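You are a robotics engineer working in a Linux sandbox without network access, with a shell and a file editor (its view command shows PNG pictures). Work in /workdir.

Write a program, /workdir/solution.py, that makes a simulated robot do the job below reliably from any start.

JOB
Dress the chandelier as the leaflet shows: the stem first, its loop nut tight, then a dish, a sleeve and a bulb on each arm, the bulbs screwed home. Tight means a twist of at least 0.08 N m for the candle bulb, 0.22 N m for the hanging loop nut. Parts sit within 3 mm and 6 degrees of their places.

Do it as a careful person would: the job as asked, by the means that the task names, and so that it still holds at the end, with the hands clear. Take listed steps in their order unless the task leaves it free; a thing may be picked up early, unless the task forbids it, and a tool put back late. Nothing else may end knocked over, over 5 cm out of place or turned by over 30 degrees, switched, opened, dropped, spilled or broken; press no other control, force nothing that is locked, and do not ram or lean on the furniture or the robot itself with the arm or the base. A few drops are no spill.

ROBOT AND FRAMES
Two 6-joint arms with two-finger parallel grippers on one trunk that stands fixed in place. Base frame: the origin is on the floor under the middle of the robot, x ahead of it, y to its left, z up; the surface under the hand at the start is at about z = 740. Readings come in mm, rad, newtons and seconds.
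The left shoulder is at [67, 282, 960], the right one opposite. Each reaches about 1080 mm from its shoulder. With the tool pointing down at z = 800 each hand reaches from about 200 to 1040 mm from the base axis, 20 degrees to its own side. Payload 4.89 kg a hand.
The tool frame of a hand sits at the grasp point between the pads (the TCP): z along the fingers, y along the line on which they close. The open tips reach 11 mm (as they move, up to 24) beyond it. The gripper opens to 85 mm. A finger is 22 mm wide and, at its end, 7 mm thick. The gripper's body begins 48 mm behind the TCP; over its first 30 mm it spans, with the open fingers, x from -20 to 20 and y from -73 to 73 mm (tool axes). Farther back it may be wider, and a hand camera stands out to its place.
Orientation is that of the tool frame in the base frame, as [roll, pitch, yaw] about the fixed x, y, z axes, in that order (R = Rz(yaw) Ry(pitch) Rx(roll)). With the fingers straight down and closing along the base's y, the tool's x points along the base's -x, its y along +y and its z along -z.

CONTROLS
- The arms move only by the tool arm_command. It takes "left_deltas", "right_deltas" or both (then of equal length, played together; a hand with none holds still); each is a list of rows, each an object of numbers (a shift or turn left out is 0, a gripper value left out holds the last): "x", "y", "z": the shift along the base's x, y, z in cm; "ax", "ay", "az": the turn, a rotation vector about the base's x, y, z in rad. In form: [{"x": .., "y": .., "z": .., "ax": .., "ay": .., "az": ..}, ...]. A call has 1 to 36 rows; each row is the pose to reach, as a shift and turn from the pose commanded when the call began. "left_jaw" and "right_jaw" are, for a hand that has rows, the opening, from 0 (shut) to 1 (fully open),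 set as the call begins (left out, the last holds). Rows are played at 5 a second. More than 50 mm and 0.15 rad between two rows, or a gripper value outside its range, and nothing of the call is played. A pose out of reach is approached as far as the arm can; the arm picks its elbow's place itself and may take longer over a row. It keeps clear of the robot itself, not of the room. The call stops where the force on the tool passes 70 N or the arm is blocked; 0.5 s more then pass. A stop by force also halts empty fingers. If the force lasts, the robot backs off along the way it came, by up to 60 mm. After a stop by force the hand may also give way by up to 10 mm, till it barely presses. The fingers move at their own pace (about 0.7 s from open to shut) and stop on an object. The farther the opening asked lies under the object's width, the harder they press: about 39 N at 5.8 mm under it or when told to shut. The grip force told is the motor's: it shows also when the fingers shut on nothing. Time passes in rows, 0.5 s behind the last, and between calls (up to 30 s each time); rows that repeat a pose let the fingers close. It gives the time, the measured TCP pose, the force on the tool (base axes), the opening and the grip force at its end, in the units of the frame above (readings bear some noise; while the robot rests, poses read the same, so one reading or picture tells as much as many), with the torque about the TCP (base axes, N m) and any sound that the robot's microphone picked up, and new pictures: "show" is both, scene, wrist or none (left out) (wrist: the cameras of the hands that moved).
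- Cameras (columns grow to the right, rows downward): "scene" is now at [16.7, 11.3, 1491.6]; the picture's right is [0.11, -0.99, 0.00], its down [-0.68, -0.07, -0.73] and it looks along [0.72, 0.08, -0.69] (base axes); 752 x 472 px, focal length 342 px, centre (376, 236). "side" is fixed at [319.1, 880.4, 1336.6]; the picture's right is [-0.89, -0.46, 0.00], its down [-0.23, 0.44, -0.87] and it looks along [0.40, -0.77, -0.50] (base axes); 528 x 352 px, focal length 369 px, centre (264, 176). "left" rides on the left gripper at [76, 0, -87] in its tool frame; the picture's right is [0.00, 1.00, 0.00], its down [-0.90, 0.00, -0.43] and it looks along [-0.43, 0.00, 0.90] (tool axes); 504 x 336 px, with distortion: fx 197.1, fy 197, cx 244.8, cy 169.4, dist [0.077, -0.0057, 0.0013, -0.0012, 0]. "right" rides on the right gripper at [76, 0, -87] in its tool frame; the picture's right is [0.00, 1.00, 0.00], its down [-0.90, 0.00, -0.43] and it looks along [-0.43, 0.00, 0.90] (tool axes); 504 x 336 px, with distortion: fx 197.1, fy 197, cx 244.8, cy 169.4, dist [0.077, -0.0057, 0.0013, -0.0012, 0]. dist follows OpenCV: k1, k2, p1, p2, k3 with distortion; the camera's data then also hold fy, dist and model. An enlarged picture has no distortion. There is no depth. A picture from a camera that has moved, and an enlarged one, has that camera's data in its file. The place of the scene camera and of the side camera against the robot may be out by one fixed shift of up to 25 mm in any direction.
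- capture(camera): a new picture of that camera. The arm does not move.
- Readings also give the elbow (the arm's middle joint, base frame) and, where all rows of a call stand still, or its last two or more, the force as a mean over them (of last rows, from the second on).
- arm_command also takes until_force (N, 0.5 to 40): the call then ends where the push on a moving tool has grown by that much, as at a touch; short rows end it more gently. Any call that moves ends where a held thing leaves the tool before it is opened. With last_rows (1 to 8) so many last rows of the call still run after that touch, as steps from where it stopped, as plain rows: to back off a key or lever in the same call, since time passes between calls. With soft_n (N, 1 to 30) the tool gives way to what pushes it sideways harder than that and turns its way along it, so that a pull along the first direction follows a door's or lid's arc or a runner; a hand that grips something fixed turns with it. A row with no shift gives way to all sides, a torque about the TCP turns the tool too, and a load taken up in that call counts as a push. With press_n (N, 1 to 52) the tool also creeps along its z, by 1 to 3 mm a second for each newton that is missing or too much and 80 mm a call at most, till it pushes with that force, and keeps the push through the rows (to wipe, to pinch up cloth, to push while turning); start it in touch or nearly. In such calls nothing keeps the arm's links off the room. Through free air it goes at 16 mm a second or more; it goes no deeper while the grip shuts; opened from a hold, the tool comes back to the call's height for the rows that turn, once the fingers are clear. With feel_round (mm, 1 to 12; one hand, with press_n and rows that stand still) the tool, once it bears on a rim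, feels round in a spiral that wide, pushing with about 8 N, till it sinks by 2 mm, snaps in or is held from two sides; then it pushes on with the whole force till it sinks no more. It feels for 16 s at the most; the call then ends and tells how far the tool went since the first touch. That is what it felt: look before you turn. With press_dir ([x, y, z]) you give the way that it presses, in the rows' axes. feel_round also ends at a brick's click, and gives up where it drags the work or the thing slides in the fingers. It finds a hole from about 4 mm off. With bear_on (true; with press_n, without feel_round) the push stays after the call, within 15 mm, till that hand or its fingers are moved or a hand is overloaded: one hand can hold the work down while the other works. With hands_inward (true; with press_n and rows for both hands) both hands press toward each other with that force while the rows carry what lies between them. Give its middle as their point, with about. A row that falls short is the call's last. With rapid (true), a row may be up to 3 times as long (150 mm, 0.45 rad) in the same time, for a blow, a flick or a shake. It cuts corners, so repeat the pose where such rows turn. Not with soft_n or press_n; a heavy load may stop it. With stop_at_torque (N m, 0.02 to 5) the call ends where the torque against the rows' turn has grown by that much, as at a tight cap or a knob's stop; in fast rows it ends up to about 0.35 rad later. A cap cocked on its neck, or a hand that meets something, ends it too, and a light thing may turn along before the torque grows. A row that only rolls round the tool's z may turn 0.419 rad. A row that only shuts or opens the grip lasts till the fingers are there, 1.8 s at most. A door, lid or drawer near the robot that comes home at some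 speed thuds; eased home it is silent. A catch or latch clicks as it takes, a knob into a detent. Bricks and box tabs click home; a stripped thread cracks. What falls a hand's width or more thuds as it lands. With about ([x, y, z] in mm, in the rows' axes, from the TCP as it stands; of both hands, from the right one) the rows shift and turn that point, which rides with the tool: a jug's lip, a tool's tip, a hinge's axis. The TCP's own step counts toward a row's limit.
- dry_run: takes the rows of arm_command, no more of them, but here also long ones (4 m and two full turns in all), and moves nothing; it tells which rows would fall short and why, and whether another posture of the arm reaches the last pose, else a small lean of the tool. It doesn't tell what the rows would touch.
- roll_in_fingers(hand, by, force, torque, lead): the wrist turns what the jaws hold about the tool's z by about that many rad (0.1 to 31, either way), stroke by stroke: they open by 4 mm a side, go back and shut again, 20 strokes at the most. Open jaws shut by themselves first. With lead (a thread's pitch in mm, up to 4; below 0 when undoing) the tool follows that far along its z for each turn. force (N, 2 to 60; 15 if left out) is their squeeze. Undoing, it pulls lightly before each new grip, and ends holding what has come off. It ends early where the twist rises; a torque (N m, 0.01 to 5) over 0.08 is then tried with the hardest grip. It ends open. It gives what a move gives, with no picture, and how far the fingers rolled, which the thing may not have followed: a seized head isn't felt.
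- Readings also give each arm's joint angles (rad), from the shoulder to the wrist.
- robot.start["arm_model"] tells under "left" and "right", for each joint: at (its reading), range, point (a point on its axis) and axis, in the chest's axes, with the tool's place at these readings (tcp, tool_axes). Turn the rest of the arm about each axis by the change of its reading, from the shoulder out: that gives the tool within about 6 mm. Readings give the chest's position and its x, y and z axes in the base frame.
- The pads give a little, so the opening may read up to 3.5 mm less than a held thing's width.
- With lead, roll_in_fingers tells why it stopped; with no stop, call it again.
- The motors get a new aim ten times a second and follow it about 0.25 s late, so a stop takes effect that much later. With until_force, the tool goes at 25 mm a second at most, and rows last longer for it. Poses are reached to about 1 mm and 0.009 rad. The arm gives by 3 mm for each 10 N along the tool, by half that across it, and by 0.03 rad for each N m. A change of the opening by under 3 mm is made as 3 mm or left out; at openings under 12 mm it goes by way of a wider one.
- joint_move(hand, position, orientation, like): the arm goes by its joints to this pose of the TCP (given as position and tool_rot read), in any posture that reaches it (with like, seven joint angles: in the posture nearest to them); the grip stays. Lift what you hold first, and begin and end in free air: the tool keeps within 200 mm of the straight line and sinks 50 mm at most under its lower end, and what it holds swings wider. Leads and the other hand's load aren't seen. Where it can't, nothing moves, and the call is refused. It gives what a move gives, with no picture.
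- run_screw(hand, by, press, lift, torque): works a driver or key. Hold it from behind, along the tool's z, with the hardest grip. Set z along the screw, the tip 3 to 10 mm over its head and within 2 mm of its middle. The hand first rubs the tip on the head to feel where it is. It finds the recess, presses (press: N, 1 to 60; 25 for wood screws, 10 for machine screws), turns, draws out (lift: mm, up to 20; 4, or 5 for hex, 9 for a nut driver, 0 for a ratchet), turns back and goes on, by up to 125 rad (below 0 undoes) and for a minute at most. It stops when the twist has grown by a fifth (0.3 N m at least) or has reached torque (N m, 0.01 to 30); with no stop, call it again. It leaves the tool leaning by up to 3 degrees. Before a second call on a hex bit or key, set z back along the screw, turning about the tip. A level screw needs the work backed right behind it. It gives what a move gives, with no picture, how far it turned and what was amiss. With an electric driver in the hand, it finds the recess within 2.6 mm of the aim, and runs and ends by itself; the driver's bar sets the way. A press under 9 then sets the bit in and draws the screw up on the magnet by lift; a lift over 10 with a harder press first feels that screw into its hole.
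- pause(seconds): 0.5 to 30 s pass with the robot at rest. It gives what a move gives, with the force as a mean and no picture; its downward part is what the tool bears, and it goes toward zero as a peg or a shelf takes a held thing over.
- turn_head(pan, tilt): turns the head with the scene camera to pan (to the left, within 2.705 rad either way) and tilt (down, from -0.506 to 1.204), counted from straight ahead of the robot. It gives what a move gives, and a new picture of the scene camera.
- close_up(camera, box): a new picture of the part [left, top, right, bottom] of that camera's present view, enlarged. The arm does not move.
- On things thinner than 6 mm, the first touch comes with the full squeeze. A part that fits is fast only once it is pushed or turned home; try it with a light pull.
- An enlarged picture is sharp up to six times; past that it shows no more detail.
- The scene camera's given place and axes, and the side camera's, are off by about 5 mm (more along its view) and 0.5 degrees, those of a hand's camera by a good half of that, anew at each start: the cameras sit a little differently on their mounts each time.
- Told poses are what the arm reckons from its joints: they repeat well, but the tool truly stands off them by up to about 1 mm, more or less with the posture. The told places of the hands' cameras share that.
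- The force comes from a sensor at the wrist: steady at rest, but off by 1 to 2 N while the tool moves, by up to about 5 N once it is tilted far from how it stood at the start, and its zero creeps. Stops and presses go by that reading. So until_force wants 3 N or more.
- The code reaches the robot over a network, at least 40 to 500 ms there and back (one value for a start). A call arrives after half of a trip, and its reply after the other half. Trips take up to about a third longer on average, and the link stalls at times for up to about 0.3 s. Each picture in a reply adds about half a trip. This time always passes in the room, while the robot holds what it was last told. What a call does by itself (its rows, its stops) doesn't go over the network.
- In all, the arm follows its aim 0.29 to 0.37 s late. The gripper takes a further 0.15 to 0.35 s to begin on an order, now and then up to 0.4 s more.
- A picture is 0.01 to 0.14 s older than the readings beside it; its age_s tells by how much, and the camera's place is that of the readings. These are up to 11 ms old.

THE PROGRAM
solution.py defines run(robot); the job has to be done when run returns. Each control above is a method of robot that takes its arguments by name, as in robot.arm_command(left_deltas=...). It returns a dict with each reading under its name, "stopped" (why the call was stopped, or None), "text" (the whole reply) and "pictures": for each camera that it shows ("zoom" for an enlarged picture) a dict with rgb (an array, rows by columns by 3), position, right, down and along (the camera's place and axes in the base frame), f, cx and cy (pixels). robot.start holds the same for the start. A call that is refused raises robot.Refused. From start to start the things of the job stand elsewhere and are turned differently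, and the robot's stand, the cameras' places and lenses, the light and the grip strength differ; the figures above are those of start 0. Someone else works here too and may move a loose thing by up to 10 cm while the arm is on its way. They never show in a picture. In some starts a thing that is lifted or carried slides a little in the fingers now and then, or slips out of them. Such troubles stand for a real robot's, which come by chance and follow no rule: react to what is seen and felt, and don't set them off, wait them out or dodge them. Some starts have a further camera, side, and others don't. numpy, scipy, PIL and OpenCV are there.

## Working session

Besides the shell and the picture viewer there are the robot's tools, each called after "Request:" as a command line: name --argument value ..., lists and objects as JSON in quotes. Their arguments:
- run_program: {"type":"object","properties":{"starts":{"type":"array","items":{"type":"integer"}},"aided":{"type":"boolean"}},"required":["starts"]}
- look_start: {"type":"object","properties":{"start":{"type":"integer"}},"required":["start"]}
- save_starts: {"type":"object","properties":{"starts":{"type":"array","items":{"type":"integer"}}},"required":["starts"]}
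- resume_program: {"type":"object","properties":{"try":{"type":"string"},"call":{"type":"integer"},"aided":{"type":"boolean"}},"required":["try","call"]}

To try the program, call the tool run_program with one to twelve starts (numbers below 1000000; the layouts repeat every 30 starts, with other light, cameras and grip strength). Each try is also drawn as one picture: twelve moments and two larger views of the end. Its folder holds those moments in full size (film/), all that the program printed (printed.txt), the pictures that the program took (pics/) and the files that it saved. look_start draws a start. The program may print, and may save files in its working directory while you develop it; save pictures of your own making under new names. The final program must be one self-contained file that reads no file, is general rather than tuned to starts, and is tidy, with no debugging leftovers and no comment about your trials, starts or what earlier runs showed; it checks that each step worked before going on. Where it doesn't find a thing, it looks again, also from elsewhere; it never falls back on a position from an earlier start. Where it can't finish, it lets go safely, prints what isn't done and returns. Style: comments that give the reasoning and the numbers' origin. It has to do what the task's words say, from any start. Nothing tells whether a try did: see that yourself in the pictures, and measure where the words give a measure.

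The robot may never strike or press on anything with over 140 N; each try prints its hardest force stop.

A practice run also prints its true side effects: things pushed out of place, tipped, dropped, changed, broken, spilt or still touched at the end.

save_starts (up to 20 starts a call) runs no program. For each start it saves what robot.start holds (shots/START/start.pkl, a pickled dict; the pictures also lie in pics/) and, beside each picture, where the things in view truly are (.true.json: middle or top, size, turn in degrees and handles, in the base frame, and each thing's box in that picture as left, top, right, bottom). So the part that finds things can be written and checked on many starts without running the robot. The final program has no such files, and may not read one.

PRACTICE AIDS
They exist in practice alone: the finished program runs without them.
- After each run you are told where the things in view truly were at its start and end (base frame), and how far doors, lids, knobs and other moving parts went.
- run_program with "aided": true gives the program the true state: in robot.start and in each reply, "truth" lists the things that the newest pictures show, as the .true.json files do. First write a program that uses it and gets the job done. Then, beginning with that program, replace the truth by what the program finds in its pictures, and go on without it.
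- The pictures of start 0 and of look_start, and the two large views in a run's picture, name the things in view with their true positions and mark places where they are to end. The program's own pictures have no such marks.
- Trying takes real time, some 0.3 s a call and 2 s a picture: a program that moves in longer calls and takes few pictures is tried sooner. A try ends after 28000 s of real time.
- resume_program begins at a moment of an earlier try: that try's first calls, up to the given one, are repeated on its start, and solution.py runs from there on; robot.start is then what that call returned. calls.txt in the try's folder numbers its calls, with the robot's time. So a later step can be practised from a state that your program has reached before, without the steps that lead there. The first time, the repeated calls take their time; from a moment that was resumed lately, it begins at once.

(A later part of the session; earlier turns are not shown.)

Request:
run_program --starts '[44,46,48,49,50,52,53,54]'

```text
start 44: the program ran to its end; ended at 1484 s after 519 calls; force stops 0; side effects: none; picture: runs/019_start44/film.png
truly, at the start (base frame, mm): blue drip dish middle [753.0, 168.0, 748.0], turned -62.0 degrees; candle sleeve middle [890.0, 419.0, 778.0], turned -90.0 degrees; blue drip dish middle [691.0, 351.0, 748.0], turned -105.0 degrees; candle sleeve middle [890.0, 355.0, 778.0], turned -90.0 degrees; blue drip dish middle [785.0, 493.0, 748.0], turned -65.0 degrees; candle sleeve middle [890.0, 291.0, 778.0], turned -90.0 degrees; blue drip dish middle [798.0, 271.0, 748.0], turned -93.0 degrees; candle sleeve middle [950.0, 387.0, 778.0], turned -90.0 degrees; blue drip dish middle [798.0, 400.0, 748.0], turned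 -86.0 degrees; candle sleeve middle [950.0, 323.0, 778.0], turned -90.0 degrees; brass collar middle [713.0, -93.0, 747.0], turned -54.0 degrees; blue pottery vase middle [832.0, -151.0, 767.0], turned -84.0 degrees; white china bead middle [679.0, -289.0, 757.0], turned -90.0 degrees; brass crown middle [930.0, -125.0, 748.0], turned -90.0 degrees; candle bulb middle [890.0, -231.0, 791.0], turned -90.0 degrees; candle bulb middle [890.0, -295.0, 791.0], turned -90.0 degrees
truly, at the end (base frame, mm): blue drip dish middle [879.0, 149.0, 828.0], turned -52.0 degrees; candle sleeve middle [878.0, 149.0, 854.0], turned -120.0 degrees; blue drip dish middle [965.0, 31.0, 828.0], turned -160.0 degrees; candle sleeve middle [965.0, 30.0, 854.0], turned -25.0 degrees; blue drip dish middle [878.0, -89.0, 828.0], turned -50.0 degrees; candle sleeve middle [878.0, -89.0, 854.0], turned -59.0 degrees; blue drip dish middle [739.0, 104.0, 828.0], turned -118.0 degrees; candle sleeve middle [739.0, 103.0, 854.0], turned -115.0 degrees; blue drip dish middle [739.0, -43.0, 828.0], turned -130.0 degrees; candle sleeve middle [739.0, -43.0, 854.0], turned -124.0 degrees; brass collar middle [840.0, 29.0, 827.0], turned -12.0 degrees; blue pottery vase middle [840.0, 31.0, 862.0], turned -44.0 degrees; white china bead middle [840.0, 31.0, 907.0], turned -56.0 degrees; brass crown middle [840.0, 30.0, 932.0], turned -140.0 degrees; candle bulb middle [879.0, -89.0, 916.0], turned -75.0 degrees; candle bulb middle [879.0, 149.0, 916.0], turned -135.0 degrees
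screwed True -27.59
1231 == CK 18 430
1231 plan bulb[ 950.2 -261.4  743.8] s0.96 right [300.  35.] [0. 0.] 9.70
1253 shut 67 bulb[ 950.1 -261.1  743.7] s1.00 [0.7 0.3 0.1] w 32.30 30.9
1265 beside 68 az 55.00 12.00 held [0.5 1.3 0.2] [-0.7  0.3] 0.82 0.82 target [ 0.2 -0. ] 0.87 w 32.30
1270 down 2.79 of 6.60 [-0.9  1.1] [-0.9  1.1  0.9] w 32.30 row's line, as far along as the tool got
1272 down 2.29 of 6.60 [-0.8  1. ] [-1.1  1.2  1.5] w 32.30 row's line, as far along as the tool got
1277 feel 7.19 [-0.8  0.6] [1.  1.2 1.6] stopped in row 2 (right hand): it sank and bears again, or is held from two sides; the commanded pose is now the measured one t: 1277.7
left_position: [639.9, 399.9, 1060.0]
left_tool_rot: [-3.14, -0.527, -0.178]
left_wrist_force: [1.4, -0.2, -0.5]
left_mean force: [1.19, -0.06, -0.45]
left_ft_torque: [-0.03, 0.14, 0.03]
left_gripper_width: 45.9
left_grip_force: 0.0
left_joint angles: [-0.298, -0.014, 0.0, 2.011, 2.477, 1.
1279 down 7.19 of 6.60 [-0.8  0.6] [0.8 0.5 1.5] w 32.60 row's line, as far along as the tool got
1282 after 69 [-0.2  0.5 -0.1] 1.00 1.00
1282 arc left 0 -30.00 -355.00
1290 after 70 [ 0.9 -0.9  0.7] 0.84 1.00
1300 stroke -30.00 -355.00 729 w 32.00 [-3.  -1.2 -0.5] 4.00 
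1311 stroke -30.00 -355.00 404 w 33.70 [-1.9 -0.8  0.9] 5.00 
1321 stroke -30.00 -355.00 79 w 32.60 [ 0.7 -3.6  1.9] 6.00 
1342 stroke -30.00 -122.78 -13 w 32.60 [ 0.6 -1.4  0.1] -6.00 stopped in row 14 (left hand): the torque grew by the amount asked; th
1360 tighten [9, 11, 13, 11, 10, 11, 13, 8, 12, 27] released 29.00
1365 screwed True -28.50
1365 == CK 19 475
1365 plan bulb[ 950.3 -324.6  743.7] s1.00 right [15. 35.] [0. 0.] 11.70
1380 shut 71 bulb[ 950.6 -325.7  743.6] s1.00 [-0.4 -0.4  0.5] w 32.60 30.6
1387 beside 72 az 45.00 12.00 held [ 0.5 -0.2  0.3] [-0.2  0.3] 0.95 0.95 target [-0.4  0.4] 0.89 w 32.60
1392 down 6.43 of 6.60 [-0.2  0.1] [0.6 1.2 0.9] w 32.60 row's line, as far along as the tool got
1395 after 73 [-0.7  0.4  0.1] 1.00 1.00
1395 arc right 0 355.00 35.00
1397 after 74 [-0.1  0.7  0.8] 0.93 1.00
1410 stroke 355.00 35.00 734 w 33.30 [-0.7  3.1 -0.1] -5.00 
1420 stroke 355.00 35.00 414 w 32.60 [-0.5  2.8  0.7] -2.00 
1430 stroke 355.00 35.00 94 w 33.30 [-0.1  3.2  0.2] -2.00 
1451 stroke 355.00 248.39 -12 w 32.30 [-1.2 -0.2 -0.2] -14.00 stopped in row 14 (right hand): the torque grew by the amount asked; t
1471 tighten [9, 10, 10, 12, 13, 8, 12, 11, 14, 11, 32] released 33.00
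1477 screwed True -27.93
The chandelier is dressed.

start 46: the program ran to its end; ended at 1365 s after 498 calls; force stops 0; side effects: none; picture: runs/019_start46/film.png
truly, at the start (base frame, mm): blue drip dish middle [714.0, 193.0, 748.0], turned -85.0 degrees; candle sleeve middle [890.0, 419.0, 778.0], turned -90.0 degrees; blue drip dish middle [819.0, 223.0, 748.0], turned -98.0 degrees; candle sleeve middle [890.0, 355.0, 778.0], turned -90.0 degrees; blue drip dish middle [694.0, 473.0, 748.0], turned -98.0 degrees; candle sleeve middle [890.0, 291.0, 778.0], turned -90.0 degrees; blue drip dish middle [784.0, 301.0, 748.0], turned -87.0 degrees; candle sleeve middle [950.0, 387.0, 778.0], turned -90.0 degrees; blue drip dish middle [713.0, 382.0, 748.0], turned -103.0 degrees; candle sleeve middle [950.0, 323.0, 778.0], turned -90.0 degrees; brass collar middle [712.0, -219.0, 747.0], turned -104.0 degrees; blue pottery vase middle [718.0, -290.0, 767.0], turned -90.0 degrees; white china bead middle [680.0, -381.0, 757.0], turned -123.0 degrees; brass crown middle [817.0, -165.0, 748.0], turned -85.0 degrees; candle bulb middle [890.0, -231.0, 791.0], turned -90.0 degrees; candle bulb middle [890.0, -295.0, 791.0], turned -90.0 degrees
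truly, at the end (base frame, mm): blue drip dish middle [879.0, -89.0, 828.0], turned -45.0 degrees; candle sleeve middle [964.0, 30.0, 854.0], turned -135.0 degrees; blue drip dish middle [739.0, -44.0, 828.0], turned -128.0 degrees; candle sleeve middle [878.0, 149.0, 854.0], turned -110.0 degrees; blue drip dish middle [965.0, 30.0, 828.0], turned -164.0 degrees; candle sleeve middle [878.0, -89.0, 854.0], turned -59.0 degrees; blue drip dish middle [739.0, 104.0, 828.0], turned -113.0 degrees; candle sleeve middle [739.0, 103.0, 854.0], turned -115.0 degrees; blue drip dish middle [879.0, 148.0, 828.0], turned -133.0 degrees; candle sleeve middle [739.0, -44.0, 854.0], turned -123.0 degrees; brass collar middle [840.0, 30.0, 827.0], turned -141.0 degrees; blue pottery vase middle [840.0, 30.0, 862.0], turned -41.0 degrees; white china bead middle [840.0, 30.0, 907.0], turned -80.0 degrees; brass crown middle [840.0, 29.0, 932.0], turned -59.0 degrees; candle bulb middle [879.0, -89.0, 916.0], turned -71.0 degrees; candle bulb middle [879.0, 149.0, 916.0], turned -137.0 degrees
.2 0.5] w 31.40 30.7
1048 beside 67 az 40.00 12.00 held [ 0.8 -0.4 -0.3] [0.5 0.3] 0.84 0.84 target [-0.3  0.5] 0.90 w 31.40
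1053 down 6.87 of 6.60 [ 0.8 -0.4] [-1.1  0.5  1.4] w 31.40 row's line, as far along as the tool got
1056 after 68 [0.6 0.5 0.5] 1.00 1.00
1056 arc right 0 355.00 30.00
1058 after 69 [1.3 0.8 1.2] 0.93 1.00
1070 stroke 355.00 30.00 729 w 33.30 [1.9 2.9 2.3] 2.00 
1081 stroke 355.00 30.00 404 w 33.30 [-0.2 -0.2  0.8] 1.00 
1091 stroke 355.00 30.00 79 w 33.70 [0.7 3.1 1.8] 1.00 
1113 stroke 355.00 260.02 -16 w 33.30 [0.5 0.5 1.4] -11.00 stopped in row 16 (right hand): the torque grew by the amount asked; t
1128 tighten [12, 11, 13, 14, 10, 15, 15, 13, 25, 30] released 29.00
1134 screwed True -30.61
1134 == CK 18 415
1134 plan bulb[ 949.4 -263.9  743.9] s0.92 right [300.  35.] [0. 0.] 9.70
1154 shut 70 bulb[ 950.1 -263.8  743.8] s1.00 [-0.4 -0.6 -0.4] w 32.90 30.9
1166 beside 71 az 55.00 12.00 held [-0.1 -1.   0.4] [0.  0.2] 0.98 0.98 target [0.8 0.1] 0.87 w 32.90
1171 down 6.20 of 6.60 [0.2 0.3] [-1.2  0.9  1.6] w 32.90 row's line, as far along as the tool got
1174 after 72 [0.4 0.5 0.4] 1.00 1.00
1174 arc left 0 -30.00 -355.00
1182 after 73 [1.1 0.1 0.7] 0.88 1.00
1191 stroke -30.00 -355.00 729 w 31.80 [-0.8  2.9  3. ] 0.00 
1202 stroke -30.00 -355.00 404 w 33.70 [3.9 2.  2.4] -1.00 
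1213 stroke -30.00 -355.00 79 w 33.30 [2.7 2.5 0. ] 0.00 
1234 stroke -30.00 -125.94 -17 w 32.90 [0.5 0.4 0.5] -14.00 stopped in row 16 (left hand): the torque grew by the amount asked; th
1248 tighten [14, 14, 14, 15, 14, 13, 15, 52] released 53.00
1253 screwed True -28.41
1253 == CK 19 455
1253 plan bulb[ 950.2 -327.4  743.9] s0.98 right [15. 35.] [0. 0.] 11.70
1267 shut 74 bulb[ 949.9 -328.2  743.8] s1.00 [-0.2 -0.1  0.1] w 32.90 30.4
1273 beside 75 az 45.00 12.00 held [ 0.5 -0.4  0.7] [-0.2 -0. ] 0.99 0.99 target [0.1 0. ] 0.89 w 32.90
1278 down 5.87 of 6.60 [0.1 0.5] [-1.1  0.6  1.3] w 32.60 row's line, as far along as the tool got
1280 after 76 [0.3 0.5 0.4] 1.00 1.00
1280 arc right 0 355.00 35.00
1283 after 77 [1.1 0.9 1.1] 0.92 1.00
1295 stroke 355.00 35.00 734 w 32.90 [-0.3  2.6  2.3] 3.00 
1305 stroke 355.00 35.00 414 w 32.90 [4.6 3.2 1. ] 1.00 
1316 stroke 355.00 35.00 94 w 33.30 [0.4 2.6 2.7] 1.00 
1337 stroke 355.00 248.10 -13 w 31.80 [0.5 0.3 0.6] -11.00 stopped in row 14 (right hand): the torque grew by the amount asked; t
1353 tighten [9, 9, 12, 13, 14, 11, 15, 10, 12, 34] released 35.00
1358 screwed True -27.62
The chandelier is dressed.

start 48: the program ran to its end; ended at 1649 s after 535 calls; force stops 0; side effects: none; picture: runs/019_start48/film.png
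truly, at the start (base frame, mm): blue drip dish middle [748.0, 173.0, 748.0], turned -85.0 degrees; candle sleeve middle [890.0, 419.0, 778.0], turned -90.0 degrees; blue drip dish middle [707.0, 287.0, 748.0], turned -60.0 degrees; candle sleeve middle [890.0, 355.0, 778.0], turned -90.0 degrees; blue drip dish middle [704.0, 440.0, 748.0], turned -111.0 degrees; candle sleeve middle [890.0, 291.0, 778.0], turned -90.0 degrees; blue drip dish middle [859.0, 205.0, 748.0], turned -97.0 degrees; candle sleeve middle [950.0, 387.0, 778.0], turned -90.0 degrees; blue drip dish middle [801.0, 333.0, 748.0], turned -69.0 degrees; candle sleeve middle [950.0, 323.0, 778.0], turned -90.0 degrees; brass collar middle [753.0, -184.0, 747.0], turned -79.0 degrees; blue pottery vase middle [723.0, -270.0, 767.0], turned -101.0 degrees; white china bead middle [706.0, -391.0, 757.0], turned -125.0 degrees; brass crown middle [866.0, -142.0, 748.0], turned -97.0 degrees; candle bulb middle [890.0, -231.0, 791.0], turned -90.0 degrees; candle bulb middle [890.0, -295.0, 791.0], turned -90.0 degrees
truly, at the end (base frame, mm): blue drip dish middle [879.0, -90.0, 828.0], turned -34.0 degrees; candle sleeve middle [965.0, 30.0, 854.0], turned -134.0 degrees; blue drip dish middle [879.0, 148.0, 828.0], turned -80.0 degrees; candle sleeve middle [879.0, 148.0, 854.0], turned -110.0 degrees; blue drip dish middle [965.0, 30.0, 828.0], turned -176.0 degrees; candle sleeve middle [879.0, -89.0, 854.0], turned -60.0 degrees; blue drip dish middle [738.0, -44.0, 828.0], turned -126.0 degrees; candle sleeve middle [739.0, 103.0, 854.0], turned -113.0 degrees; blue drip dish middle [739.0, 104.0, 828.0], turned -99.0 degrees; candle sleeve middle [739.0, -44.0, 854.0], turned -125.0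 degrees; brass collar middle [841.0, 30.0, 827.0], turned -47.0 degrees; blue pottery vase middle [841.0, 29.0, 862.0], turned -47.0 degrees; white china bead middle [840.0, 30.0, 907.0], turned -81.0 degrees; brass crown middle [840.0, 30.0, 932.0], turned -65.0 degrees; candle bulb middle [879.0, -89.0, 916.0], turned -71.0 degrees; candle bulb middle [879.0, 149.0, 916.0], turned -134.0 degrees
hten [48] released 47.00
1381 screwed True -31.03
1381 == CK 18 449
1381 plan bulb[ 949.7 -262.   743.9] s0.97 right [300.  35.] [0. 0.] 9.70
1403 shut 73 bulb[ 950.3 -262.2  743.8] s1.00 [ 0.3 -0.1 -0. ] w 32.80 29.4
1416 beside 74 az 55.00 12.00 held [-2.9 -3.3 -1.6] [0.1 1.1] 0.80 0.80 target [ 0.2 -0.3] 0.89 w 32.50
1422 down 2.47 of 6.60 [-0.1  0.6] [1.9 3.3 0. ] w 32.50 row's line, as far along as the tool got
1423 down 2.87 of 6.60 [-0.1  0.5] [1.4 4.4 1.1] w 32.50 row's line, as far along as the tool got
1427 feel 7.87 [1.  1.2] [1.6 2.1 0.2] stopped in row 2 (right hand): it sank and bears again, or is held from two sides; the commanded pose is now the measured one t: 1427.6
left_position: [640.1, 399.4, 1060.2]
left_tool_rot: [3.14, -0.523, -0.176]
left_wrist_force: [0.3, 0.5, 0.0]
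left_mean force: [0.25, 0.53, 0.07]
left_ft_torque: [0.0, 0.01, -0.02]
left_gripper_width: 46.1
left_grip_force: 0.1
left_joint angles: [-0.297, -0.012, 0.0, 2.005, 2.468, 1.339, 2
1429 down 7.87 of 6.60 [0.9 1.2] [2.7 1.4 0.3] w 32.50 row's line, as far along as the tool got
1432 after 75 [0.3 0.3 0.3] 1.00 1.00
1432 arc left 0 -30.00 -355.00
1441 after 76 [ 0.7 -0.2  1. ] 0.86 0.99
1452 stroke -30.00 -355.00 729 w 32.50 [0.4 0.4 0.2] 0.00 
1464 stroke -30.00 -355.00 404 w 33.70 [-0.2  1.3 -0.1] 1.00 
1475 stroke -30.00 -355.00 79 w 32.80 [ 0.   0.2 -0.4] -1.00 
1498 stroke -30.00 -125.31 -16 w 32.50 [-0.8  0.6  0.1] -10.00 stopped in row 16 (left hand): the torque grew by the amount asked; th
1517 tighten [10, 13, 13, 15, 15, 15, 14, 15, 47] released 46.00
1523 screwed True -29.37
1523 == CK 19 493
1523 plan bulb[ 950.4 -325.6  743.9] s0.96 right [15. 35.] [0. 0.] 11.70
1539 shut 77 bulb[ 950.4 -326.7  743.7] s1.00 [-0.4  0.   0.6] w 32.80 29.5
1546 beside 78 az 45.00 12.00 held [0.2 0.  0.8] [-0.4  0.2] 0.95 0.95 target [0.3 0.4] 0.89 w 32.80
1552 down 6.28 of 6.60 [-0.1 -0.1] [1.6 2.1 0.3] w 32.50 row's line, as far along as the tool got
1555 after 79 [0.  0.3 0.3] 1.00 1.00
1555 arc right 0 355.00 35.00
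1558 after 80 [0.7 0.7 1. ] 0.92 1.00
1571 stroke 355.00 35.00 734 w 32.80 [ 0.5 -1.  -0.4] -3.00 
1582 stroke 355.00 35.00 414 w 32.80 [-0.2 -0.8 -0.1] -3.00 
1593 stroke 355.00 35.00 94 w 33.70 [ 0.4 -1.  -0.7] -1.00 
1616 stroke 355.00 246.90 -14 w 32.00 [ 0.  -0.6 -0.6] -13.00 stopped in row 14 (right hand): the torque grew by the amount asked; t
1635 tighten [12, 12, 13, 14, 9, 15, 15, 16, 36] released 35.00
1642 screwed True -26.94
The chandelier is dressed.

start 49: the program ran to its end; ended at 1514 s after 496 calls; force stops 0; side effects: none; picture: runs/019_start49/film.png
truly, at the start (base frame, mm): blue drip dish middle [713.0, 260.0, 748.0], turned -63.0 degrees; candle sleeve middle [890.0, 419.0, 778.0], turned -90.0 degrees; blue drip dish middle [686.0, 352.0, 748.0], turned -82.0 degrees; candle sleeve middle [890.0, 355.0, 778.0], turned -90.0 degrees; blue drip dish middle [717.0, 474.0, 748.0], turned -52.0 degrees; candle sleeve middle [890.0, 291.0, 778.0], turned -90.0 degrees; blue drip dish middle [890.0, 194.0, 748.0], turned -66.0 degrees; candle sleeve middle [950.0, 387.0, 778.0], turned -90.0 degrees; blue drip dish middle [796.0, 390.0, 748.0], turned -91.0 degrees; candle sleeve middle [950.0, 323.0, 778.0], turned -90.0 degrees; brass collar middle [712.0, -149.0, 747.0], turned -63.0 degrees; blue pottery vase middle [735.0, -269.0, 767.0], turned -87.0 degrees; white china bead middle [717.0, -374.0, 757.0], turned -64.0 degrees; brass crown middle [872.0, -132.0, 748.0], turned -53.0 degrees; candle bulb middle [890.0, -231.0, 791.0], turned -90.0 degrees; candle bulb middle [890.0, -295.0, 791.0], turned -90.0 degrees
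truly, at the end (base frame, mm): blue drip dish middle [879.0, 149.0, 828.0], turned -78.0 degrees; candle sleeve middle [965.0, 30.0, 854.0], turned -135.0 degrees; blue drip dish middle [965.0, 30.0, 828.0], turned -137.0 degrees; candle sleeve middle [878.0, 149.0, 854.0], turned -110.0 degrees; blue drip dish middle [878.0, -88.0, 828.0], turned -32.0 degrees; candle sleeve middle [878.0, -89.0, 854.0], turned -60.0 degrees; blue drip dish middle [739.0, -44.0, 828.0], turned -61.0 degrees; candle sleeve middle [739.0, 104.0, 854.0], turned -115.0 degrees; blue drip dish middle [738.0, 104.0, 828.0], turned -120.0 degrees; candle sleeve middle [739.0, -44.0, 854.0], turned -124.0 degrees; brass collar middle [840.0, 30.0, 827.0], turned -25.0 degrees; blue pottery vase middle [841.0, 30.0, 862.0], turned -37.0 degrees; white china bead middle [840.0, 31.0, 907.0], turned -24.0 degrees; brass crown middle [840.0, 31.0, 932.0], turned -44.0 degrees; candle bulb middle [965.0, 30.0, 916.0], turned 44.0 degrees; candle bulb middle [879.0, -89.0, 916.0], turned -65.0 degrees
1171 beside 66 az 40.00 12.00 held [ 0.2  0.8 -0.4] [0.2 0.1] 0.78 0.78 target [-0.8  0.1] 0.89 w 32.80
1177 down 7.18 of 6.60 [0.8 0.4] [ 0.8 -2.7 -0.5] w 32.40 row's line, as far along as the tool got
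1180 after 67 [-0.   0.6  0.5] 0.99 1.00
1180 arc right 0 355.00 30.00
1183 after 68 [1.  0.8 0.9] 0.89 1.00
1196 stroke 355.00 30.00 729 w 33.60 [-2.7 -1.7  2.3] 4.00 
1207 stroke 355.00 30.00 404 w 33.20 [ 1.4 -0.9  0.5] 4.00 
1218 stroke 355.00 30.00 79 w 33.20 [ 0.9 -0.5  0. ] 2.00 
1239 stroke 355.00 264.20 -12 w 32.40 [ 0.  -0.1  0.1] -6.00 stopped in row 14 (right hand): the torque grew by the amount asked; t
1259 tighten [9, 5, 11, 10, 13, 13, 14, 15, 12, 15, 44] released 44.00
1266 screwed True -27.75
1266 == CK 18 415
1266 plan bulb[ 949.  -263.   743.9] s0.93 right [300.  35.] [0. 0.] 9.70
1287 shut 69 bulb[ 949.6 -262.7  743.9] s1.00 [ 0.1 -0.3  0.6] w 32.80 38.9
1300 beside 70 az 55.00 12.00 held [0.5 1.5 0.6] [-0.5  0.2] 0.94 0.94 target [0.5 0.3] 0.90 w 32.80
1306 down 6.25 of 6.60 [0.1 0.3] [ 0.6 -1.7 -0.1] w 32.80 row's line, as far along as the tool got
1309 after 71 [0.5 0.6 0.5] 0.97 1.00
1309 arc left 0 -30.00 -355.00
1318 after 72 [ 0.8 -0.6  0.9] 0.86 0.98
1328 stroke -30.00 -355.00 729 w 32.00 [-0.4  1.3  0.2] 3.00 
1339 stroke -30.00 -355.00 404 w 33.60 [-0.7  0.8 -0.3] 4.00 
1350 stroke -30.00 -355.00 79 w 32.40 [-0.7 -1.9  2.2] 4.00 
1372 stroke -30.00 -124.22 -15 w 32.80 [ 0.1  0.7 -0.6] -10.00 stopped in row 15 (left hand): the torque grew by the amount asked; th
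1389 tighten [11, 11, 12, 17, 13, 7, 12, 14, 55] released 53.00
1394 screwed True -28.21
1394 == CK 19 456
1394 plan bulb[ 949.6 -326.2  743.9] s0.94 right [15. 35.] [0. 0.] 11.70
1409 shut 73 bulb[ 950.  -326.4  743.8] s0.99 [-0.1 -0.1  0.3] w 32.80 38.6
1416 beside 74 az 45.00 12.00 held [0.6 0.6 0.7] [-0.3  0. ] 0.94 0.94 target [ 0.2 -0.2] 0.89 w 32.80
1422 down 6.09 of 6.60 [0.  0.4] [ 0.1 -2.2 -0.2] w 32.40 row's line, as far along as the tool got
1425 after 75 [0.1 0.6 0.5] 1.00 1.00
1425 arc right 0 355.00 35.00
1428 after 76 [1.  1.3 1.3] 0.90 1.00
1441 stroke 355.00 35.00 734 w 33.20 [ 0.  -0.8 -0.4] 1.00 
1452 stroke 355.00 35.00 414 w 32.80 [ 1.3 -1.3 -0.5] -1.00 
1463 stroke 355.00 35.00 94 w 32.80 [ 1.  -1.3  0.2] 1.00 
1485 stroke 355.00 242.49 -18 w 32.00 [ 0.3 -1.2  0. ] -10.00 stopped in row 18 (right hand): the torque grew by the amount asked; t
1501 tighten [5, 12, 12, 10, 8, 11, 52] released 51.00
1507 screwed True -28.48
The chandelier is dressed.

start 50: the program ran to its end; ended at 1427 s after 505 calls; force stops 0; side effects: none; picture: runs/019_start50/film.png
truly, at the start (base frame, mm): blue drip dish middle [732.0, 189.0, 748.0], turned -83.0 degrees; candle sleeve middle [890.0, 419.0, 778.0], turned -90.0 degrees; blue drip dish middle [679.0, 288.0, 748.0], turned -91.0 degrees; candle sleeve middle [890.0, 355.0, 778.0], turned -90.0 degrees; blue drip dish middle [819.0, 474.0, 748.0], turned -93.0 degrees; candle sleeve middle [890.0, 291.0, 778.0], turned -90.0 degrees; blue drip dish middle [819.0, 256.0, 748.0], turned -93.0 degrees; candle sleeve middle [950.0, 387.0, 778.0], turned -90.0 degrees; blue drip dish middle [787.0, 364.0, 748.0], turned -80.0 degrees; candle sleeve middle [950.0, 323.0, 778.0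], turned -90.0 degrees; brass collar middle [766.0, -128.0, 747.0], turned -83.0 degrees; blue pottery vase middle [689.0, -285.0, 767.0], turned -88.0 degrees; white china bead middle [781.0, -415.0, 757.0], turned -57.0 degrees; brass crown middle [852.0, -134.0, 748.0], turned -65.0 degrees; candle bulb middle [890.0, -231.0, 791.0], turned -90.0 degrees; candle bulb middle [890.0, -295.0, 791.0], turned -90.0 degrees
truly, at the end (base frame, mm): blue drip dish middle [879.0, 149.0, 828.0], turned -93.0 degrees; candle sleeve middle [965.0, 30.0, 854.0], turned -135.0 degrees; blue drip dish middle [965.0, 30.0, 828.0], turned -141.0 degrees; candle sleeve middle [879.0, 149.0, 854.0], turned -110.0 degrees; blue drip dish middle [739.0, 104.0, 828.0], turned -132.0 degrees; candle sleeve middle [879.0, -89.0, 854.0], turned -59.0 degrees; blue drip dish middle [739.0, -44.0, 828.0], turned -128.0 degrees; candle sleeve middle [739.0, 103.0, 854.0], turned -115.0 degrees; blue drip dish middle [879.0, -89.0, 828.0], turned -55.0 degrees; candle sleeve middle [739.0, -44.0, 854.0], turned -124.0 degrees; brass collar middle [840.0, 29.0, 827.0], turned -39.0 degrees; blue pottery vase middle [840.0, 30.0, 862.0], turned -39.0 degrees; white china bead middle [840.0, 30.0, 907.0], turned -13.0 degrees; brass crown middle [840.0, 30.0, 932.0], turned -41.0 degrees; candle bulb middle [965.0, 30.0, 916.0], turned 45.0 degrees; candle bulb middle [879.0, -89.0, 916.0], turned -66.0 degrees
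ide 66 az 40.00 12.00 held [0.2 0.6 0. ] [0.1 0.2] 0.92 0.92 target [0.  0.4] 0.89 w 32.90
1107 down 6.58 of 6.60 [0.2 0. ] [ 0.3 -0.6  1.2] w 32.40 row's line, as far along as the tool got
1110 after 67 [0.3 0.2 0.5] 1.00 1.00
1110 arc right 0 355.00 30.00
1112 after 68 [1.1 0.3 1. ] 0.90 1.00
1126 stroke 355.00 30.00 729 w 33.60 [ 0.6 -0.6  1.2] 0.00 
1136 stroke 355.00 30.00 404 w 32.90 [-1.4 -3.4  2.4] 2.00 
1148 stroke 355.00 30.00 79 w 33.10 [-0.4 -0.5  0.6] 1.00 
1168 stroke 355.00 261.57 -14 w 32.40 [-1.3 -1.4  0.5] -11.00 stopped in row 15 (right hand): the torque grew by the amount asked; t
1185 tighten [11, 12, 13, 15, 14, 15, 15, 15, 20, 36] released 34.00
1191 screwed True -29.14
1191 == CK 18 419
1191 plan bulb[ 950.  -263.4  744. ] s0.95 right [300.  35.] [0. 0.] 9.70
1212 shut 69 bulb[ 949.7 -263.9  743.8] s1.00 [ 0.4  0.2 -0.2] w 33.10 21.2
1224 beside 70 az 55.00 12.00 held [0.  0.8 0.4] [-0.1  0.3] 0.98 0.98 target [0.9 0.4] 0.90 w 32.90
1229 down 6.29 of 6.60 [0.  0.3] [-0.1 -0.5  2.6] w 33.10 row's line, as far along as the tool got
1232 after 71 [0.7 1.  0.3] 1.00 1.00
1232 arc left 0 -30.00 -355.00
1240 after 72 [ 0.8 -0.8  1.1] 0.85 1.00
1250 stroke -30.00 -355.00 729 w 31.90 [-0.4  0.7  3. ] 3.00 
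1261 stroke -30.00 -355.00 404 w 33.60 [-0.8 -0.2  0.6] 0.00 
1271 stroke -30.00 -355.00 79 w 32.90 [-1.6  0.8  0.2] 1.00 
1293 stroke -30.00 -124.90 -16 w 32.90 [-1.5  0.  -0.1] -6.00 stopped in row 15 (left hand): the torque grew by the amount asked; th
1309 tighten [9, 12, 11, 13, 13, 15, 15, 19, 29] released 28.00
1314 screwed True -29.07
1314 == CK 19 460
1314 plan bulb[ 949.9 -327.5  743.9] s0.97 right [15. 35.] [0. 0.] 11.70
1328 shut 73 bulb[ 950.5 -327.2  743.8] s1.00 [-0.3 -0.2  0.9] w 32.90 21.0
1334 beside 74 az 45.00 12.00 held [0.5 0.6 1.1] [ 0.1 -0.2] 0.98 0.98 target [0.6 0.4] 0.89 w 32.90
1339 down 6.23 of 6.60 [-0.   0.4] [ 0.6 -0.9  2.4] w 32.40 row's line, as far along as the tool got
1342 after 75 [0.6 0.7 0.4] 1.00 1.00
1342 arc right 0 355.00 35.00
1344 after 76 [1. 1. 1.] 0.92 1.00
1356 stroke 355.00 35.00 734 w 33.60 [ 0.  -1.4  3.3] -1.00 
1367 stroke 355.00 35.00 414 w 32.90 [-0.5 -0.5  1. ] -1.00 
1377 stroke 355.00 35.00 94 w 33.60 [-1.  -0.1  0.7] -1.00 
1396 stroke 355.00 249.19 -12 w 31.90 [-0.6 -0.7  0. ] -9.00 stopped in row 13 (right hand): the torque grew by the amount asked; t
1415 tighten [9, 10, 7, 12, 10, 14, 15, 14, 12, 15, 17, 34] released 34.00
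1421 screwed True -29.35
The chandelier is dressed.

start 52: the program ran to its end; ended at 1504 s after 510 calls; force stops 0; side effects: none; picture: runs/019_start52/film.png
truly, at the start (base frame, mm): blue drip dish middle [696.0, 159.0, 748.0], turned -90.0 degrees; candle sleeve middle [890.0, 419.0, 778.0], turned -90.0 degrees; blue drip dish middle [707.0, 318.0, 748.0], turned -96.0 degrees; candle sleeve middle [890.0, 355.0, 778.0], turned -90.0 degrees; blue drip dish middle [677.0, 412.0, 748.0], turned -85.0 degrees; candle sleeve middle [890.0, 291.0, 778.0], turned -90.0 degrees; blue drip dish middle [810.0, 231.0, 748.0], turned -87.0 degrees; candle sleeve middle [950.0, 387.0, 778.0], turned -90.0 degrees; blue drip dish middle [807.0, 332.0, 748.0], turned -84.0 degrees; candle sleeve middle [950.0, 323.0, 778.0], turned -90.0 degrees; brass collar middle [683.0, -92.0, 747.0], turned -103.0 degrees; blue pottery vase middle [672.0, -269.0, 767.0], turned -89.0 degrees; white china bead middle [708.0, -352.0, 757.0], turned -80.0 degrees; brass crown middle [806.0, -102.0, 748.0], turned -73.0 degrees; candle bulb middle [890.0, -231.0, 791.0], turned -90.0 degrees; candle bulb middle [890.0, -295.0, 791.0], turned -90.0 degrees
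truly, at the end (base frame, mm): blue drip dish middle [879.0, 149.0, 828.0], turned -100.0 degrees; candle sleeve middle [965.0, 30.0, 854.0], turned -134.0 degrees; blue drip dish middle [879.0, -89.0, 828.0], turned -117.0 degrees; candle sleeve middle [878.0, -89.0, 854.0], turned -65.0 degrees; blue drip dish middle [965.0, 30.0, 828.0], turned -145.0 degrees; candle sleeve middle [878.0, 148.0, 854.0], turned -10.0 degrees; blue drip dish middle [739.0, -43.0, 828.0], turned -117.0 degrees; candle sleeve middle [739.0, 104.0, 854.0], turned -115.0 degrees; blue drip dish middle [738.0, 104.0, 828.0], turned -110.0 degrees; candle sleeve middle [739.0, -44.0, 854.0], turned -125.0 degrees; brass collar middle [841.0, 30.0, 827.0], turned -75.0 degrees; blue pottery vase middle [840.0, 29.0, 862.0], turned -41.0 degrees; white china bead middle [840.0, 30.0, 907.0], turned -41.0 degrees; brass crown middle [840.0, 30.0, 932.0], turned -74.0 degrees; candle bulb middle [879.0, -89.0, 916.0], turned -71.0 degrees; candle bulb middle [879.0, 149.0, 916.0], turned -135.0 degrees
line, as far along as the tool got
1144 after 65 [1.  0.1 0.6] 1.00 1.00
1144 arc right 0 355.00 30.00
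1147 after 66 [1.2 0.2 0.8] 0.92 1.00
1161 stroke 355.00 30.00 729 w 32.80 [0.7 2.3 2.7] -4.00 
1172 stroke 355.00 30.00 404 w 33.30 [1.  0.8 3.6] -1.00 
1183 stroke 355.00 30.00 79 w 33.30 [0.  2.4 2.7] -6.00 
1204 stroke 355.00 260.88 -15 w 32.80 [0.  2.  1.2] -15.00 stopped in row 16 (right hand): the torque grew by the amount asked; t
1228 tighten [8, 14, 13, 12, 14, 14, 15, 16, 23, 22, 21, 22, 32] released 33.00
1234 screwed True -34.16
1234 == CK 18 417
1234 plan bulb[ 949.5 -263.   743.9] s0.95 right [300.  35.] [0. 0.] 9.70
1256 shut 67 bulb[ 949.1 -263.6  743.8] s1.00 [0.  0.2 0.4] w 32.80 29.0
1269 beside 68 az 55.00 12.00 held [-0.3 -0.3  0.5] [-0.5 -0.2] 0.93 0.93 target [1.  0.6] 0.90 w 32.80
1275 down 6.18 of 6.60 [-0.1  0. ] [-0.2  0.8  2. ] w 32.80 row's line, as far along as the tool got
1277 after 69 [1.  0.5 0.2] 1.00 1.00
1277 arc left 0 -30.00 -355.00
1286 after 70 [ 1.3 -0.5  0.9] 0.88 1.00
1297 stroke -30.00 -355.00 729 w 32.00 [3.6 2.  0.7] 0.00 
1308 stroke -30.00 -355.00 404 w 33.30 [ 0.8  0.1 -1.5] 0.00 
1319 stroke -30.00 -355.00 79 w 32.80 [ 0.8 -0.2 -0.7] -2.00 
1340 stroke -30.00 -120.38 -11 w 32.80 [ 0.1  0.4 -1.5] -8.00 stopped in row 12 (left hand): the torque grew by the amount asked; th
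1361 tighten [10, 9, 12, 12, 9, 14, 14, 12, 12, 15, 36] released 36.00
1366 screwed True -27.00
1366 == CK 19 460
1366 plan bulb[ 949.1 -327.   743.9] s0.99 right [15. 35.] [0. 0.] 11.70
1382 shut 71 bulb[ 950.  -327.2  743.9] s1.00 [0.3 0.  0.4] w 32.80 29.1
1388 beside 72 az 45.00 12.00 held [ 0.9 -0.4  0.4] [-0.6 -0.1] 0.94 0.94 target [ 0.7 -0.5] 0.90 w 32.80
1394 down 6.20 of 6.60 [0.2 0.3] [0.4 1.6 0.6] w 32.30 row's line, as far along as the tool got
1397 after 73 [0.9 0.2 0.3] 1.00 1.00
1397 arc right 0 355.00 35.00
1400 after 74 [1.4 0.5 0.9] 0.92 1.00
1413 stroke 355.00 35.00 734 w 33.30 [-0.3  0.5  2.4] -2.00 
1423 stroke 355.00 35.00 414 w 32.80 [-0.2  0.4  2.9] -6.00 
1434 stroke 355.00 35.00 94 w 33.30 [0.9 4.3 2.1] 0.00 
1456 stroke 355.00 250.11 -11 w 32.00 [0.5 0.9 0.1] -10.00 stopped in row 12 (right hand): the torque grew by the amount asked; t
1474 tighten [9, 3, 10, 8, 8, 7, 10, 7, 4] released 7.00
1481 stroke 355.00 354.27 -25 w 33.60 [-0.3  0.5  0.4] -16.00 stopped in row 3 (right hand): the torque grew by the amount asked; th
1490 tighten [12, 33] released 31.00
1497 screwed True -27.46
The chandelier is dressed.

start 53: the program ran to its end; ended at 1444 s after 500 calls; force stops 0; side effects: none; picture: runs/019_start53/film.png
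truly, at the start (base frame, mm): blue drip dish middle [759.0, 144.0, 748.0], turned -89.0 degrees; candle sleeve middle [890.0, 419.0, 778.0], turned -90.0 degrees; blue drip dish middle [705.0, 306.0, 748.0], turned -125.0 degrees; candle sleeve middle [890.0, 355.0, 778.0], turned -90.0 degrees; blue drip dish middle [779.0, 476.0, 748.0], turned -87.0 degrees; candle sleeve middle [890.0, 291.0, 778.0], turned -90.0 degrees; blue drip dish middle [864.0, 204.0, 748.0], turned -93.0 degrees; candle sleeve middle [950.0, 387.0, 778.0], turned -90.0 degrees; blue drip dish middle [801.0, 358.0, 748.0], turned -105.0 degrees; candle sleeve middle [950.0, 323.0, 778.0], turned -90.0 degrees; brass collar middle [683.0, -105.0, 747.0], turned -80.0 degrees; blue pottery vase middle [700.0, -273.0, 767.0], turned -81.0 degrees; white china bead middle [747.0, -409.0, 757.0], turned -70.0 degrees; brass crown middle [808.0, -163.0, 748.0], turned -104.0 degrees; candle bulb middle [890.0, -231.0, 791.0], turned -90.0 degrees; candle bulb middle [890.0, -295.0, 791.0], turned -90.0 degrees
truly, at the end (base frame, mm): blue drip dish middle [879.0, 149.0, 828.0], turned -34.0 degrees; candle sleeve middle [879.0, -89.0, 854.0], turned -65.0 degrees; blue drip dish middle [965.0, 30.0, 828.0], turned -172.0 degrees; candle sleeve middle [965.0, 29.0, 854.0], turned -34.0 degrees; blue drip dish middle [879.0, -89.0, 828.0], turned -69.0 degrees; candle sleeve middle [879.0, 149.0, 854.0], turned -110.0 degrees; blue drip dish middle [739.0, -44.0, 828.0], turned -123.0 degrees; candle sleeve middle [739.0, -43.0, 854.0], turned -130.0 degrees; blue drip dish middle [739.0, 103.0, 828.0], turned -136.0 degrees; candle sleeve middle [739.0, 103.0, 854.0], turned -55.0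 degrees; brass collar middle [840.0, 30.0, 827.0], turned -38.0 degrees; blue pottery vase middle [840.0, 31.0, 862.0], turned -49.0 degrees; white china bead middle [840.0, 30.0, 907.0], turned -23.0 degrees; brass crown middle [840.0, 31.0, 932.0], turned -81.0 degrees; candle bulb middle [879.0, -89.0, 916.0], turned -75.0 degrees; candle bulb middle [879.0, 149.0, 916.0], turned -135.0 degrees
3 beside 67 az 40.00 12.00 held [ 0.2 -1.2 -0.3] [0.6 0.1] 0.84 0.84 target [ 0.3 -0.7] 0.89 w 32.00
1128 down 7.05 of 6.60 [0.2 0. ] [0.9 0.4 1.4] w 32.00 row's line, as far along as the tool got
1131 after 68 [0.9 0.  0.5] 0.99 1.00
1131 arc right 0 355.00 30.00
1134 after 69 [ 1.1 -0.2  1.1] 0.88 0.99
1147 stroke 355.00 30.00 729 w 33.10 [1.3 2.4 0.1] 3.00 
1157 stroke 355.00 30.00 404 w 32.80 [0.3 1.1 0.6] 4.00 
1168 stroke 355.00 30.00 79 w 33.50 [0.9 2.8 0.8] 0.00 
1189 stroke 355.00 260.99 -15 w 33.10 [-1.5  0.  -0.2] -12.00 stopped in row 15 (right hand): the torque grew by the amount asked; t
1204 tighten [16, 13, 15, 12, 12, 17, 16, 49] released 49.00
1210 screwed True -26.52
1210 == CK 18 412
1210 plan bulb[ 950.6 -326.7  744. ] s0.86 right [60. 35.] [0. 0.] 11.70
1221 shut 70 bulb[ 950.7 -327.3  743.8] s1.00 [ 0.2 -0.1  0.4] w 33.50 31.0
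1228 beside 71 az 55.00 12.00 held [1.2 0.1 0.6] [-0.4  0.5] 1.00 1.00 target [1.1 0. ] 0.88 w 33.50
1234 down 6.53 of 6.60 [0.1 0.3] [ 0.8 -0.2  1.5] w 33.50 row's line, as far along as the tool got
1237 after 72 [0.7 0.2 0.4] 0.99 1.00
1237 arc left 0 -30.00 -355.00
1245 after 73 [ 0.9 -0.3  0.6] 0.88 0.99
1255 stroke -30.00 -355.00 729 w 33.50 [ 0.1  2.8 -0.1] 1.00 
1266 stroke -30.00 -355.00 404 w 33.10 [ 1.1 -0.1  2.4] -2.00 
1277 stroke -30.00 -355.00 79 w 33.50 [ 1.1 -0.4  0.3] -4.00 
1300 stroke -30.00 -124.27 -15 w 33.10 [ 1.   0.1 -0.2] -13.00 stopped in row 16 (left hand): the torque grew by the amount asked; th
1318 tighten [10, 13, 13, 13, 11, 13, 15, 17, 15, 28] released 27.00
1323 screwed True -29.92
1323 == CK 19 452
1323 plan bulb[ 950.7 -263.8  743.9] s0.91 right [20. 35.] [0. 0.] 11.70
1338 shut 74 bulb[ 951.  -263.7  743.8] s1.00 [-0.1  0.4  0.4] w 31.60 30.3
1344 beside 75 az 45.00 12.00 held [ 0.9 -1.2  0.3] [-0.2  0.2] 0.89 0.89 target [ 0.9 -0.1] 0.89 w 31.60
1349 down 6.41 of 6.60 [ 0.2 -0.5] [0.9 0.4 1.7] w 31.60 row's line, as far along as the tool got
1352 after 76 [ 0.7 -0.   0.6] 1.00 1.00
1352 arc right 0 355.00 35.00
1355 after 77 [1.3 0.1 0.9] 0.91 1.00
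1367 stroke 355.00 35.00 734 w 33.50 [0.6 3.3 0. ] 3.00 
1378 stroke 355.00 35.00 414 w 32.80 [0.4 2.9 2.3] 4.00 
1388 stroke 355.00 35.00 94 w 32.80 [0.7 2.4 2.6] 2.00 
1408 stroke 355.00 254.69 -6 w 32.40 [-0.1  0.4  0.2] 1.00 stopped in row 9 (right hand): the torque grew by the amount asked; th
1432 tighten [5, 5, 6, 8, 10, 9, 8, 9, 11, 11, 14, 11, 8, 16, 47] released 49.00
1438 screwed True -28.54
The chandelier is dressed.

start 54: the program ran to its end; ended at 1382 s after 499 calls; force stops 0; side effects: none; picture: runs/019_start54/film.png
truly, at the start (base frame, mm): blue drip dish middle [705.0, 214.0, 748.0], turned -71.0 degrees; candle sleeve middle [890.0, 419.0, 778.0], turned -90.0 degrees; blue drip dish middle [713.0, 327.0, 748.0], turned -109.0 degrees; candle sleeve middle [890.0, 355.0, 778.0], turned -90.0 degrees; blue drip dish middle [708.0, 431.0, 748.0], turned -72.0 degrees; candle sleeve middle [890.0, 291.0, 778.0], turned -90.0 degrees; blue drip dish middle [900.0, 197.0, 748.0], turned -117.0 degrees; candle sleeve middle [950.0, 387.0, 778.0], turned -90.0 degrees; blue drip dish middle [801.0, 383.0, 748.0], turned -82.0 degrees; candle sleeve middle [950.0, 323.0, 778.0], turned -90.0 degrees; brass collar middle [765.0, -228.0, 747.0], turned -78.0 degrees; blue pottery vase middle [673.0, -275.0, 767.0], turned -89.0 degrees; white china bead middle [690.0, -352.0, 757.0], turned -120.0 degrees; brass crown middle [792.0, -135.0, 748.0], turned -125.0 degrees; candle bulb middle [890.0, -231.0, 791.0], turned -90.0 degrees; candle bulb middle [890.0, -295.0, 791.0], turned -90.0 degrees
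truly, at the end (base frame, mm): blue drip dish middle [965.0, 29.0, 828.0], turned -116.0 degrees; candle sleeve middle [879.0, -89.0, 854.0], turned -70.0 degrees; blue drip dish middle [878.0, -89.0, 828.0], turned -128.0 degrees; candle sleeve middle [965.0, 30.0, 854.0], turned -35.0 degrees; blue drip dish middle [879.0, 149.0, 828.0], turned -105.0 degrees; candle sleeve middle [879.0, 149.0, 854.0], turned -110.0 degrees; blue drip dish middle [739.0, -43.0, 828.0], turned -52.0 degrees; candle sleeve middle [739.0, -44.0, 854.0], turned -130.0 degrees; blue drip dish middle [739.0, 103.0, 828.0], turned -112.0 degrees; candle sleeve middle [739.0, 103.0, 854.0], turned -55.0 degrees; brass collar middle [840.0, 30.0, 827.0], turned -65.0 degrees; blue pottery vase middle [840.0, 30.0, 862.0], turned -44.0 degrees; white china bead middle [840.0, 29.0, 907.0], turned -85.0 degrees; brass crown middle [840.0, 30.0, 932.0], turned -106.0 degrees; candle bulb middle [965.0, 30.0, 916.0], turned 37.0 degrees; candle bulb middle [879.0, -89.0, 916.0], turned -65.0 degrees
 az 40.00 12.00 held [ 0.1  0.2 -0.7] [0.1 0.3] 0.74 0.74 target [0.7 0.4] 0.89 w 32.80
1067 down 7.32 of 6.60 [-0.3 -0.2] [-0.5 -0.6  0.3] w 32.80 row's line, as far along as the tool got
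1071 after 67 [0.4 0.5 0.9] 1.00 1.00
1071 arc right 0 355.00 30.00
1073 after 68 [1.3 0.6 0.9] 0.90 1.00
1085 stroke 355.00 30.00 729 w 33.60 [ 0.  -0.3  0.4] 2.00 
1096 stroke 355.00 30.00 404 w 33.20 [ 0.4 -3.1 -0.1] 3.00 
1106 stroke 355.00 30.00 79 w 33.20 [-0.2  0.5  0.3] 1.00 
1126 stroke 355.00 262.48 -13 w 32.40 [0.9 0.1 0.4] -7.00 stopped in row 14 (right hand): the torque grew by the amount asked; t
1143 tighten [9, 12, 12, 15, 15, 14, 13, 14, 13, 29] released 28.00
1149 screwed True -27.98
1149 == CK 18 413
1149 plan bulb[ 949.7 -263.6  743.9] s0.91 right [300.  35.] [0. 0.] 9.70
1170 shut 69 bulb[ 949.2 -264.4  743.9] s1.00 [-0.4  0.   0.1] w 33.20 24.9
1182 beside 70 az 55.00 12.00 held [-0.6  0.5  0.4] [-0.1 -0.3] 0.98 0.98 target [-0.   0.3] 0.90 w 33.20
1187 down 6.06 of 6.60 [0.3 0.1] [-0.2  0.4  0.3] w 33.20 row's line, as far along as the tool got
1189 after 71 [0.2 0.9 0.6] 1.00 1.00
1189 arc left 0 -30.00 -355.00
1198 after 72 [ 0.9 -0.6  1.1] 0.89 0.98
1207 stroke -30.00 -355.00 729 w 32.00 [ 0.4  1.  -0.1] 3.00 
1218 stroke -30.00 -355.00 404 w 33.60 [ 0.   0.6 -1.5] 1.00 
1229 stroke -30.00 -355.00 79 w 32.80 [-0.2  1.1  0.8] 1.00 
1248 stroke -30.00 -119.58 -10 w 32.80 [ 1.1  1.8 -1.5] -2.00 stopped in row 13 (left hand): the torque grew by the amount asked; th
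1266 tighten [10, 13, 12, 12, 13, 9, 15, 13, 13, 10, 38] released 39.00
1270 screwed True -26.58
1270 == CK 19 456
1270 plan bulb[ 949.2 -327.9  743.9] s0.95 right [15. 35.] [0. 0.] 11.70
1285 shut 73 bulb[ 950.3 -327.2  743.9] s1.00 [-0.4  0.2  0.2] w 32.80 24.4
1291 beside 74 az 45.00 12.00 held [0.2 0.8 0.6] [-0.4  0. ] 0.97 0.97 target [0.5 0.3] 0.90 w 32.80
1296 down 6.31 of 6.60 [-0.1  0.3] [-0.2 -0.1  0.4] w 32.80 row's line, as far along as the tool got
1299 after 75 [0.3 0.6 0.6] 1.00 1.00
1299 arc right 0 355.00 35.00
1301 after 76 [1.2 1.1 1.1] 0.91 1.00
1313 stroke 355.00 35.00 734 w 32.80 [-0.1 -0.3 -0.1] 2.00 
1323 stroke 355.00 35.00 414 w 32.80 [-0.9 -0.8  0.4] 1.00 
1334 stroke 355.00 35.00 94 w 33.60 [ 0.6 -0.3  0.3] 1.00 
1354 stroke 355.00 247.30 -13 w 32.00 [ 0.3 -0.2  0.2] -9.00 stopped in row 14 (right hand): the torque grew by the amount asked; t
1370 tighten [10, 7, 13, 13, 15, 13, 15, 11, 15, 41] released 42.00
1376 screwed True -28.34
The chandelier is dressed.
```

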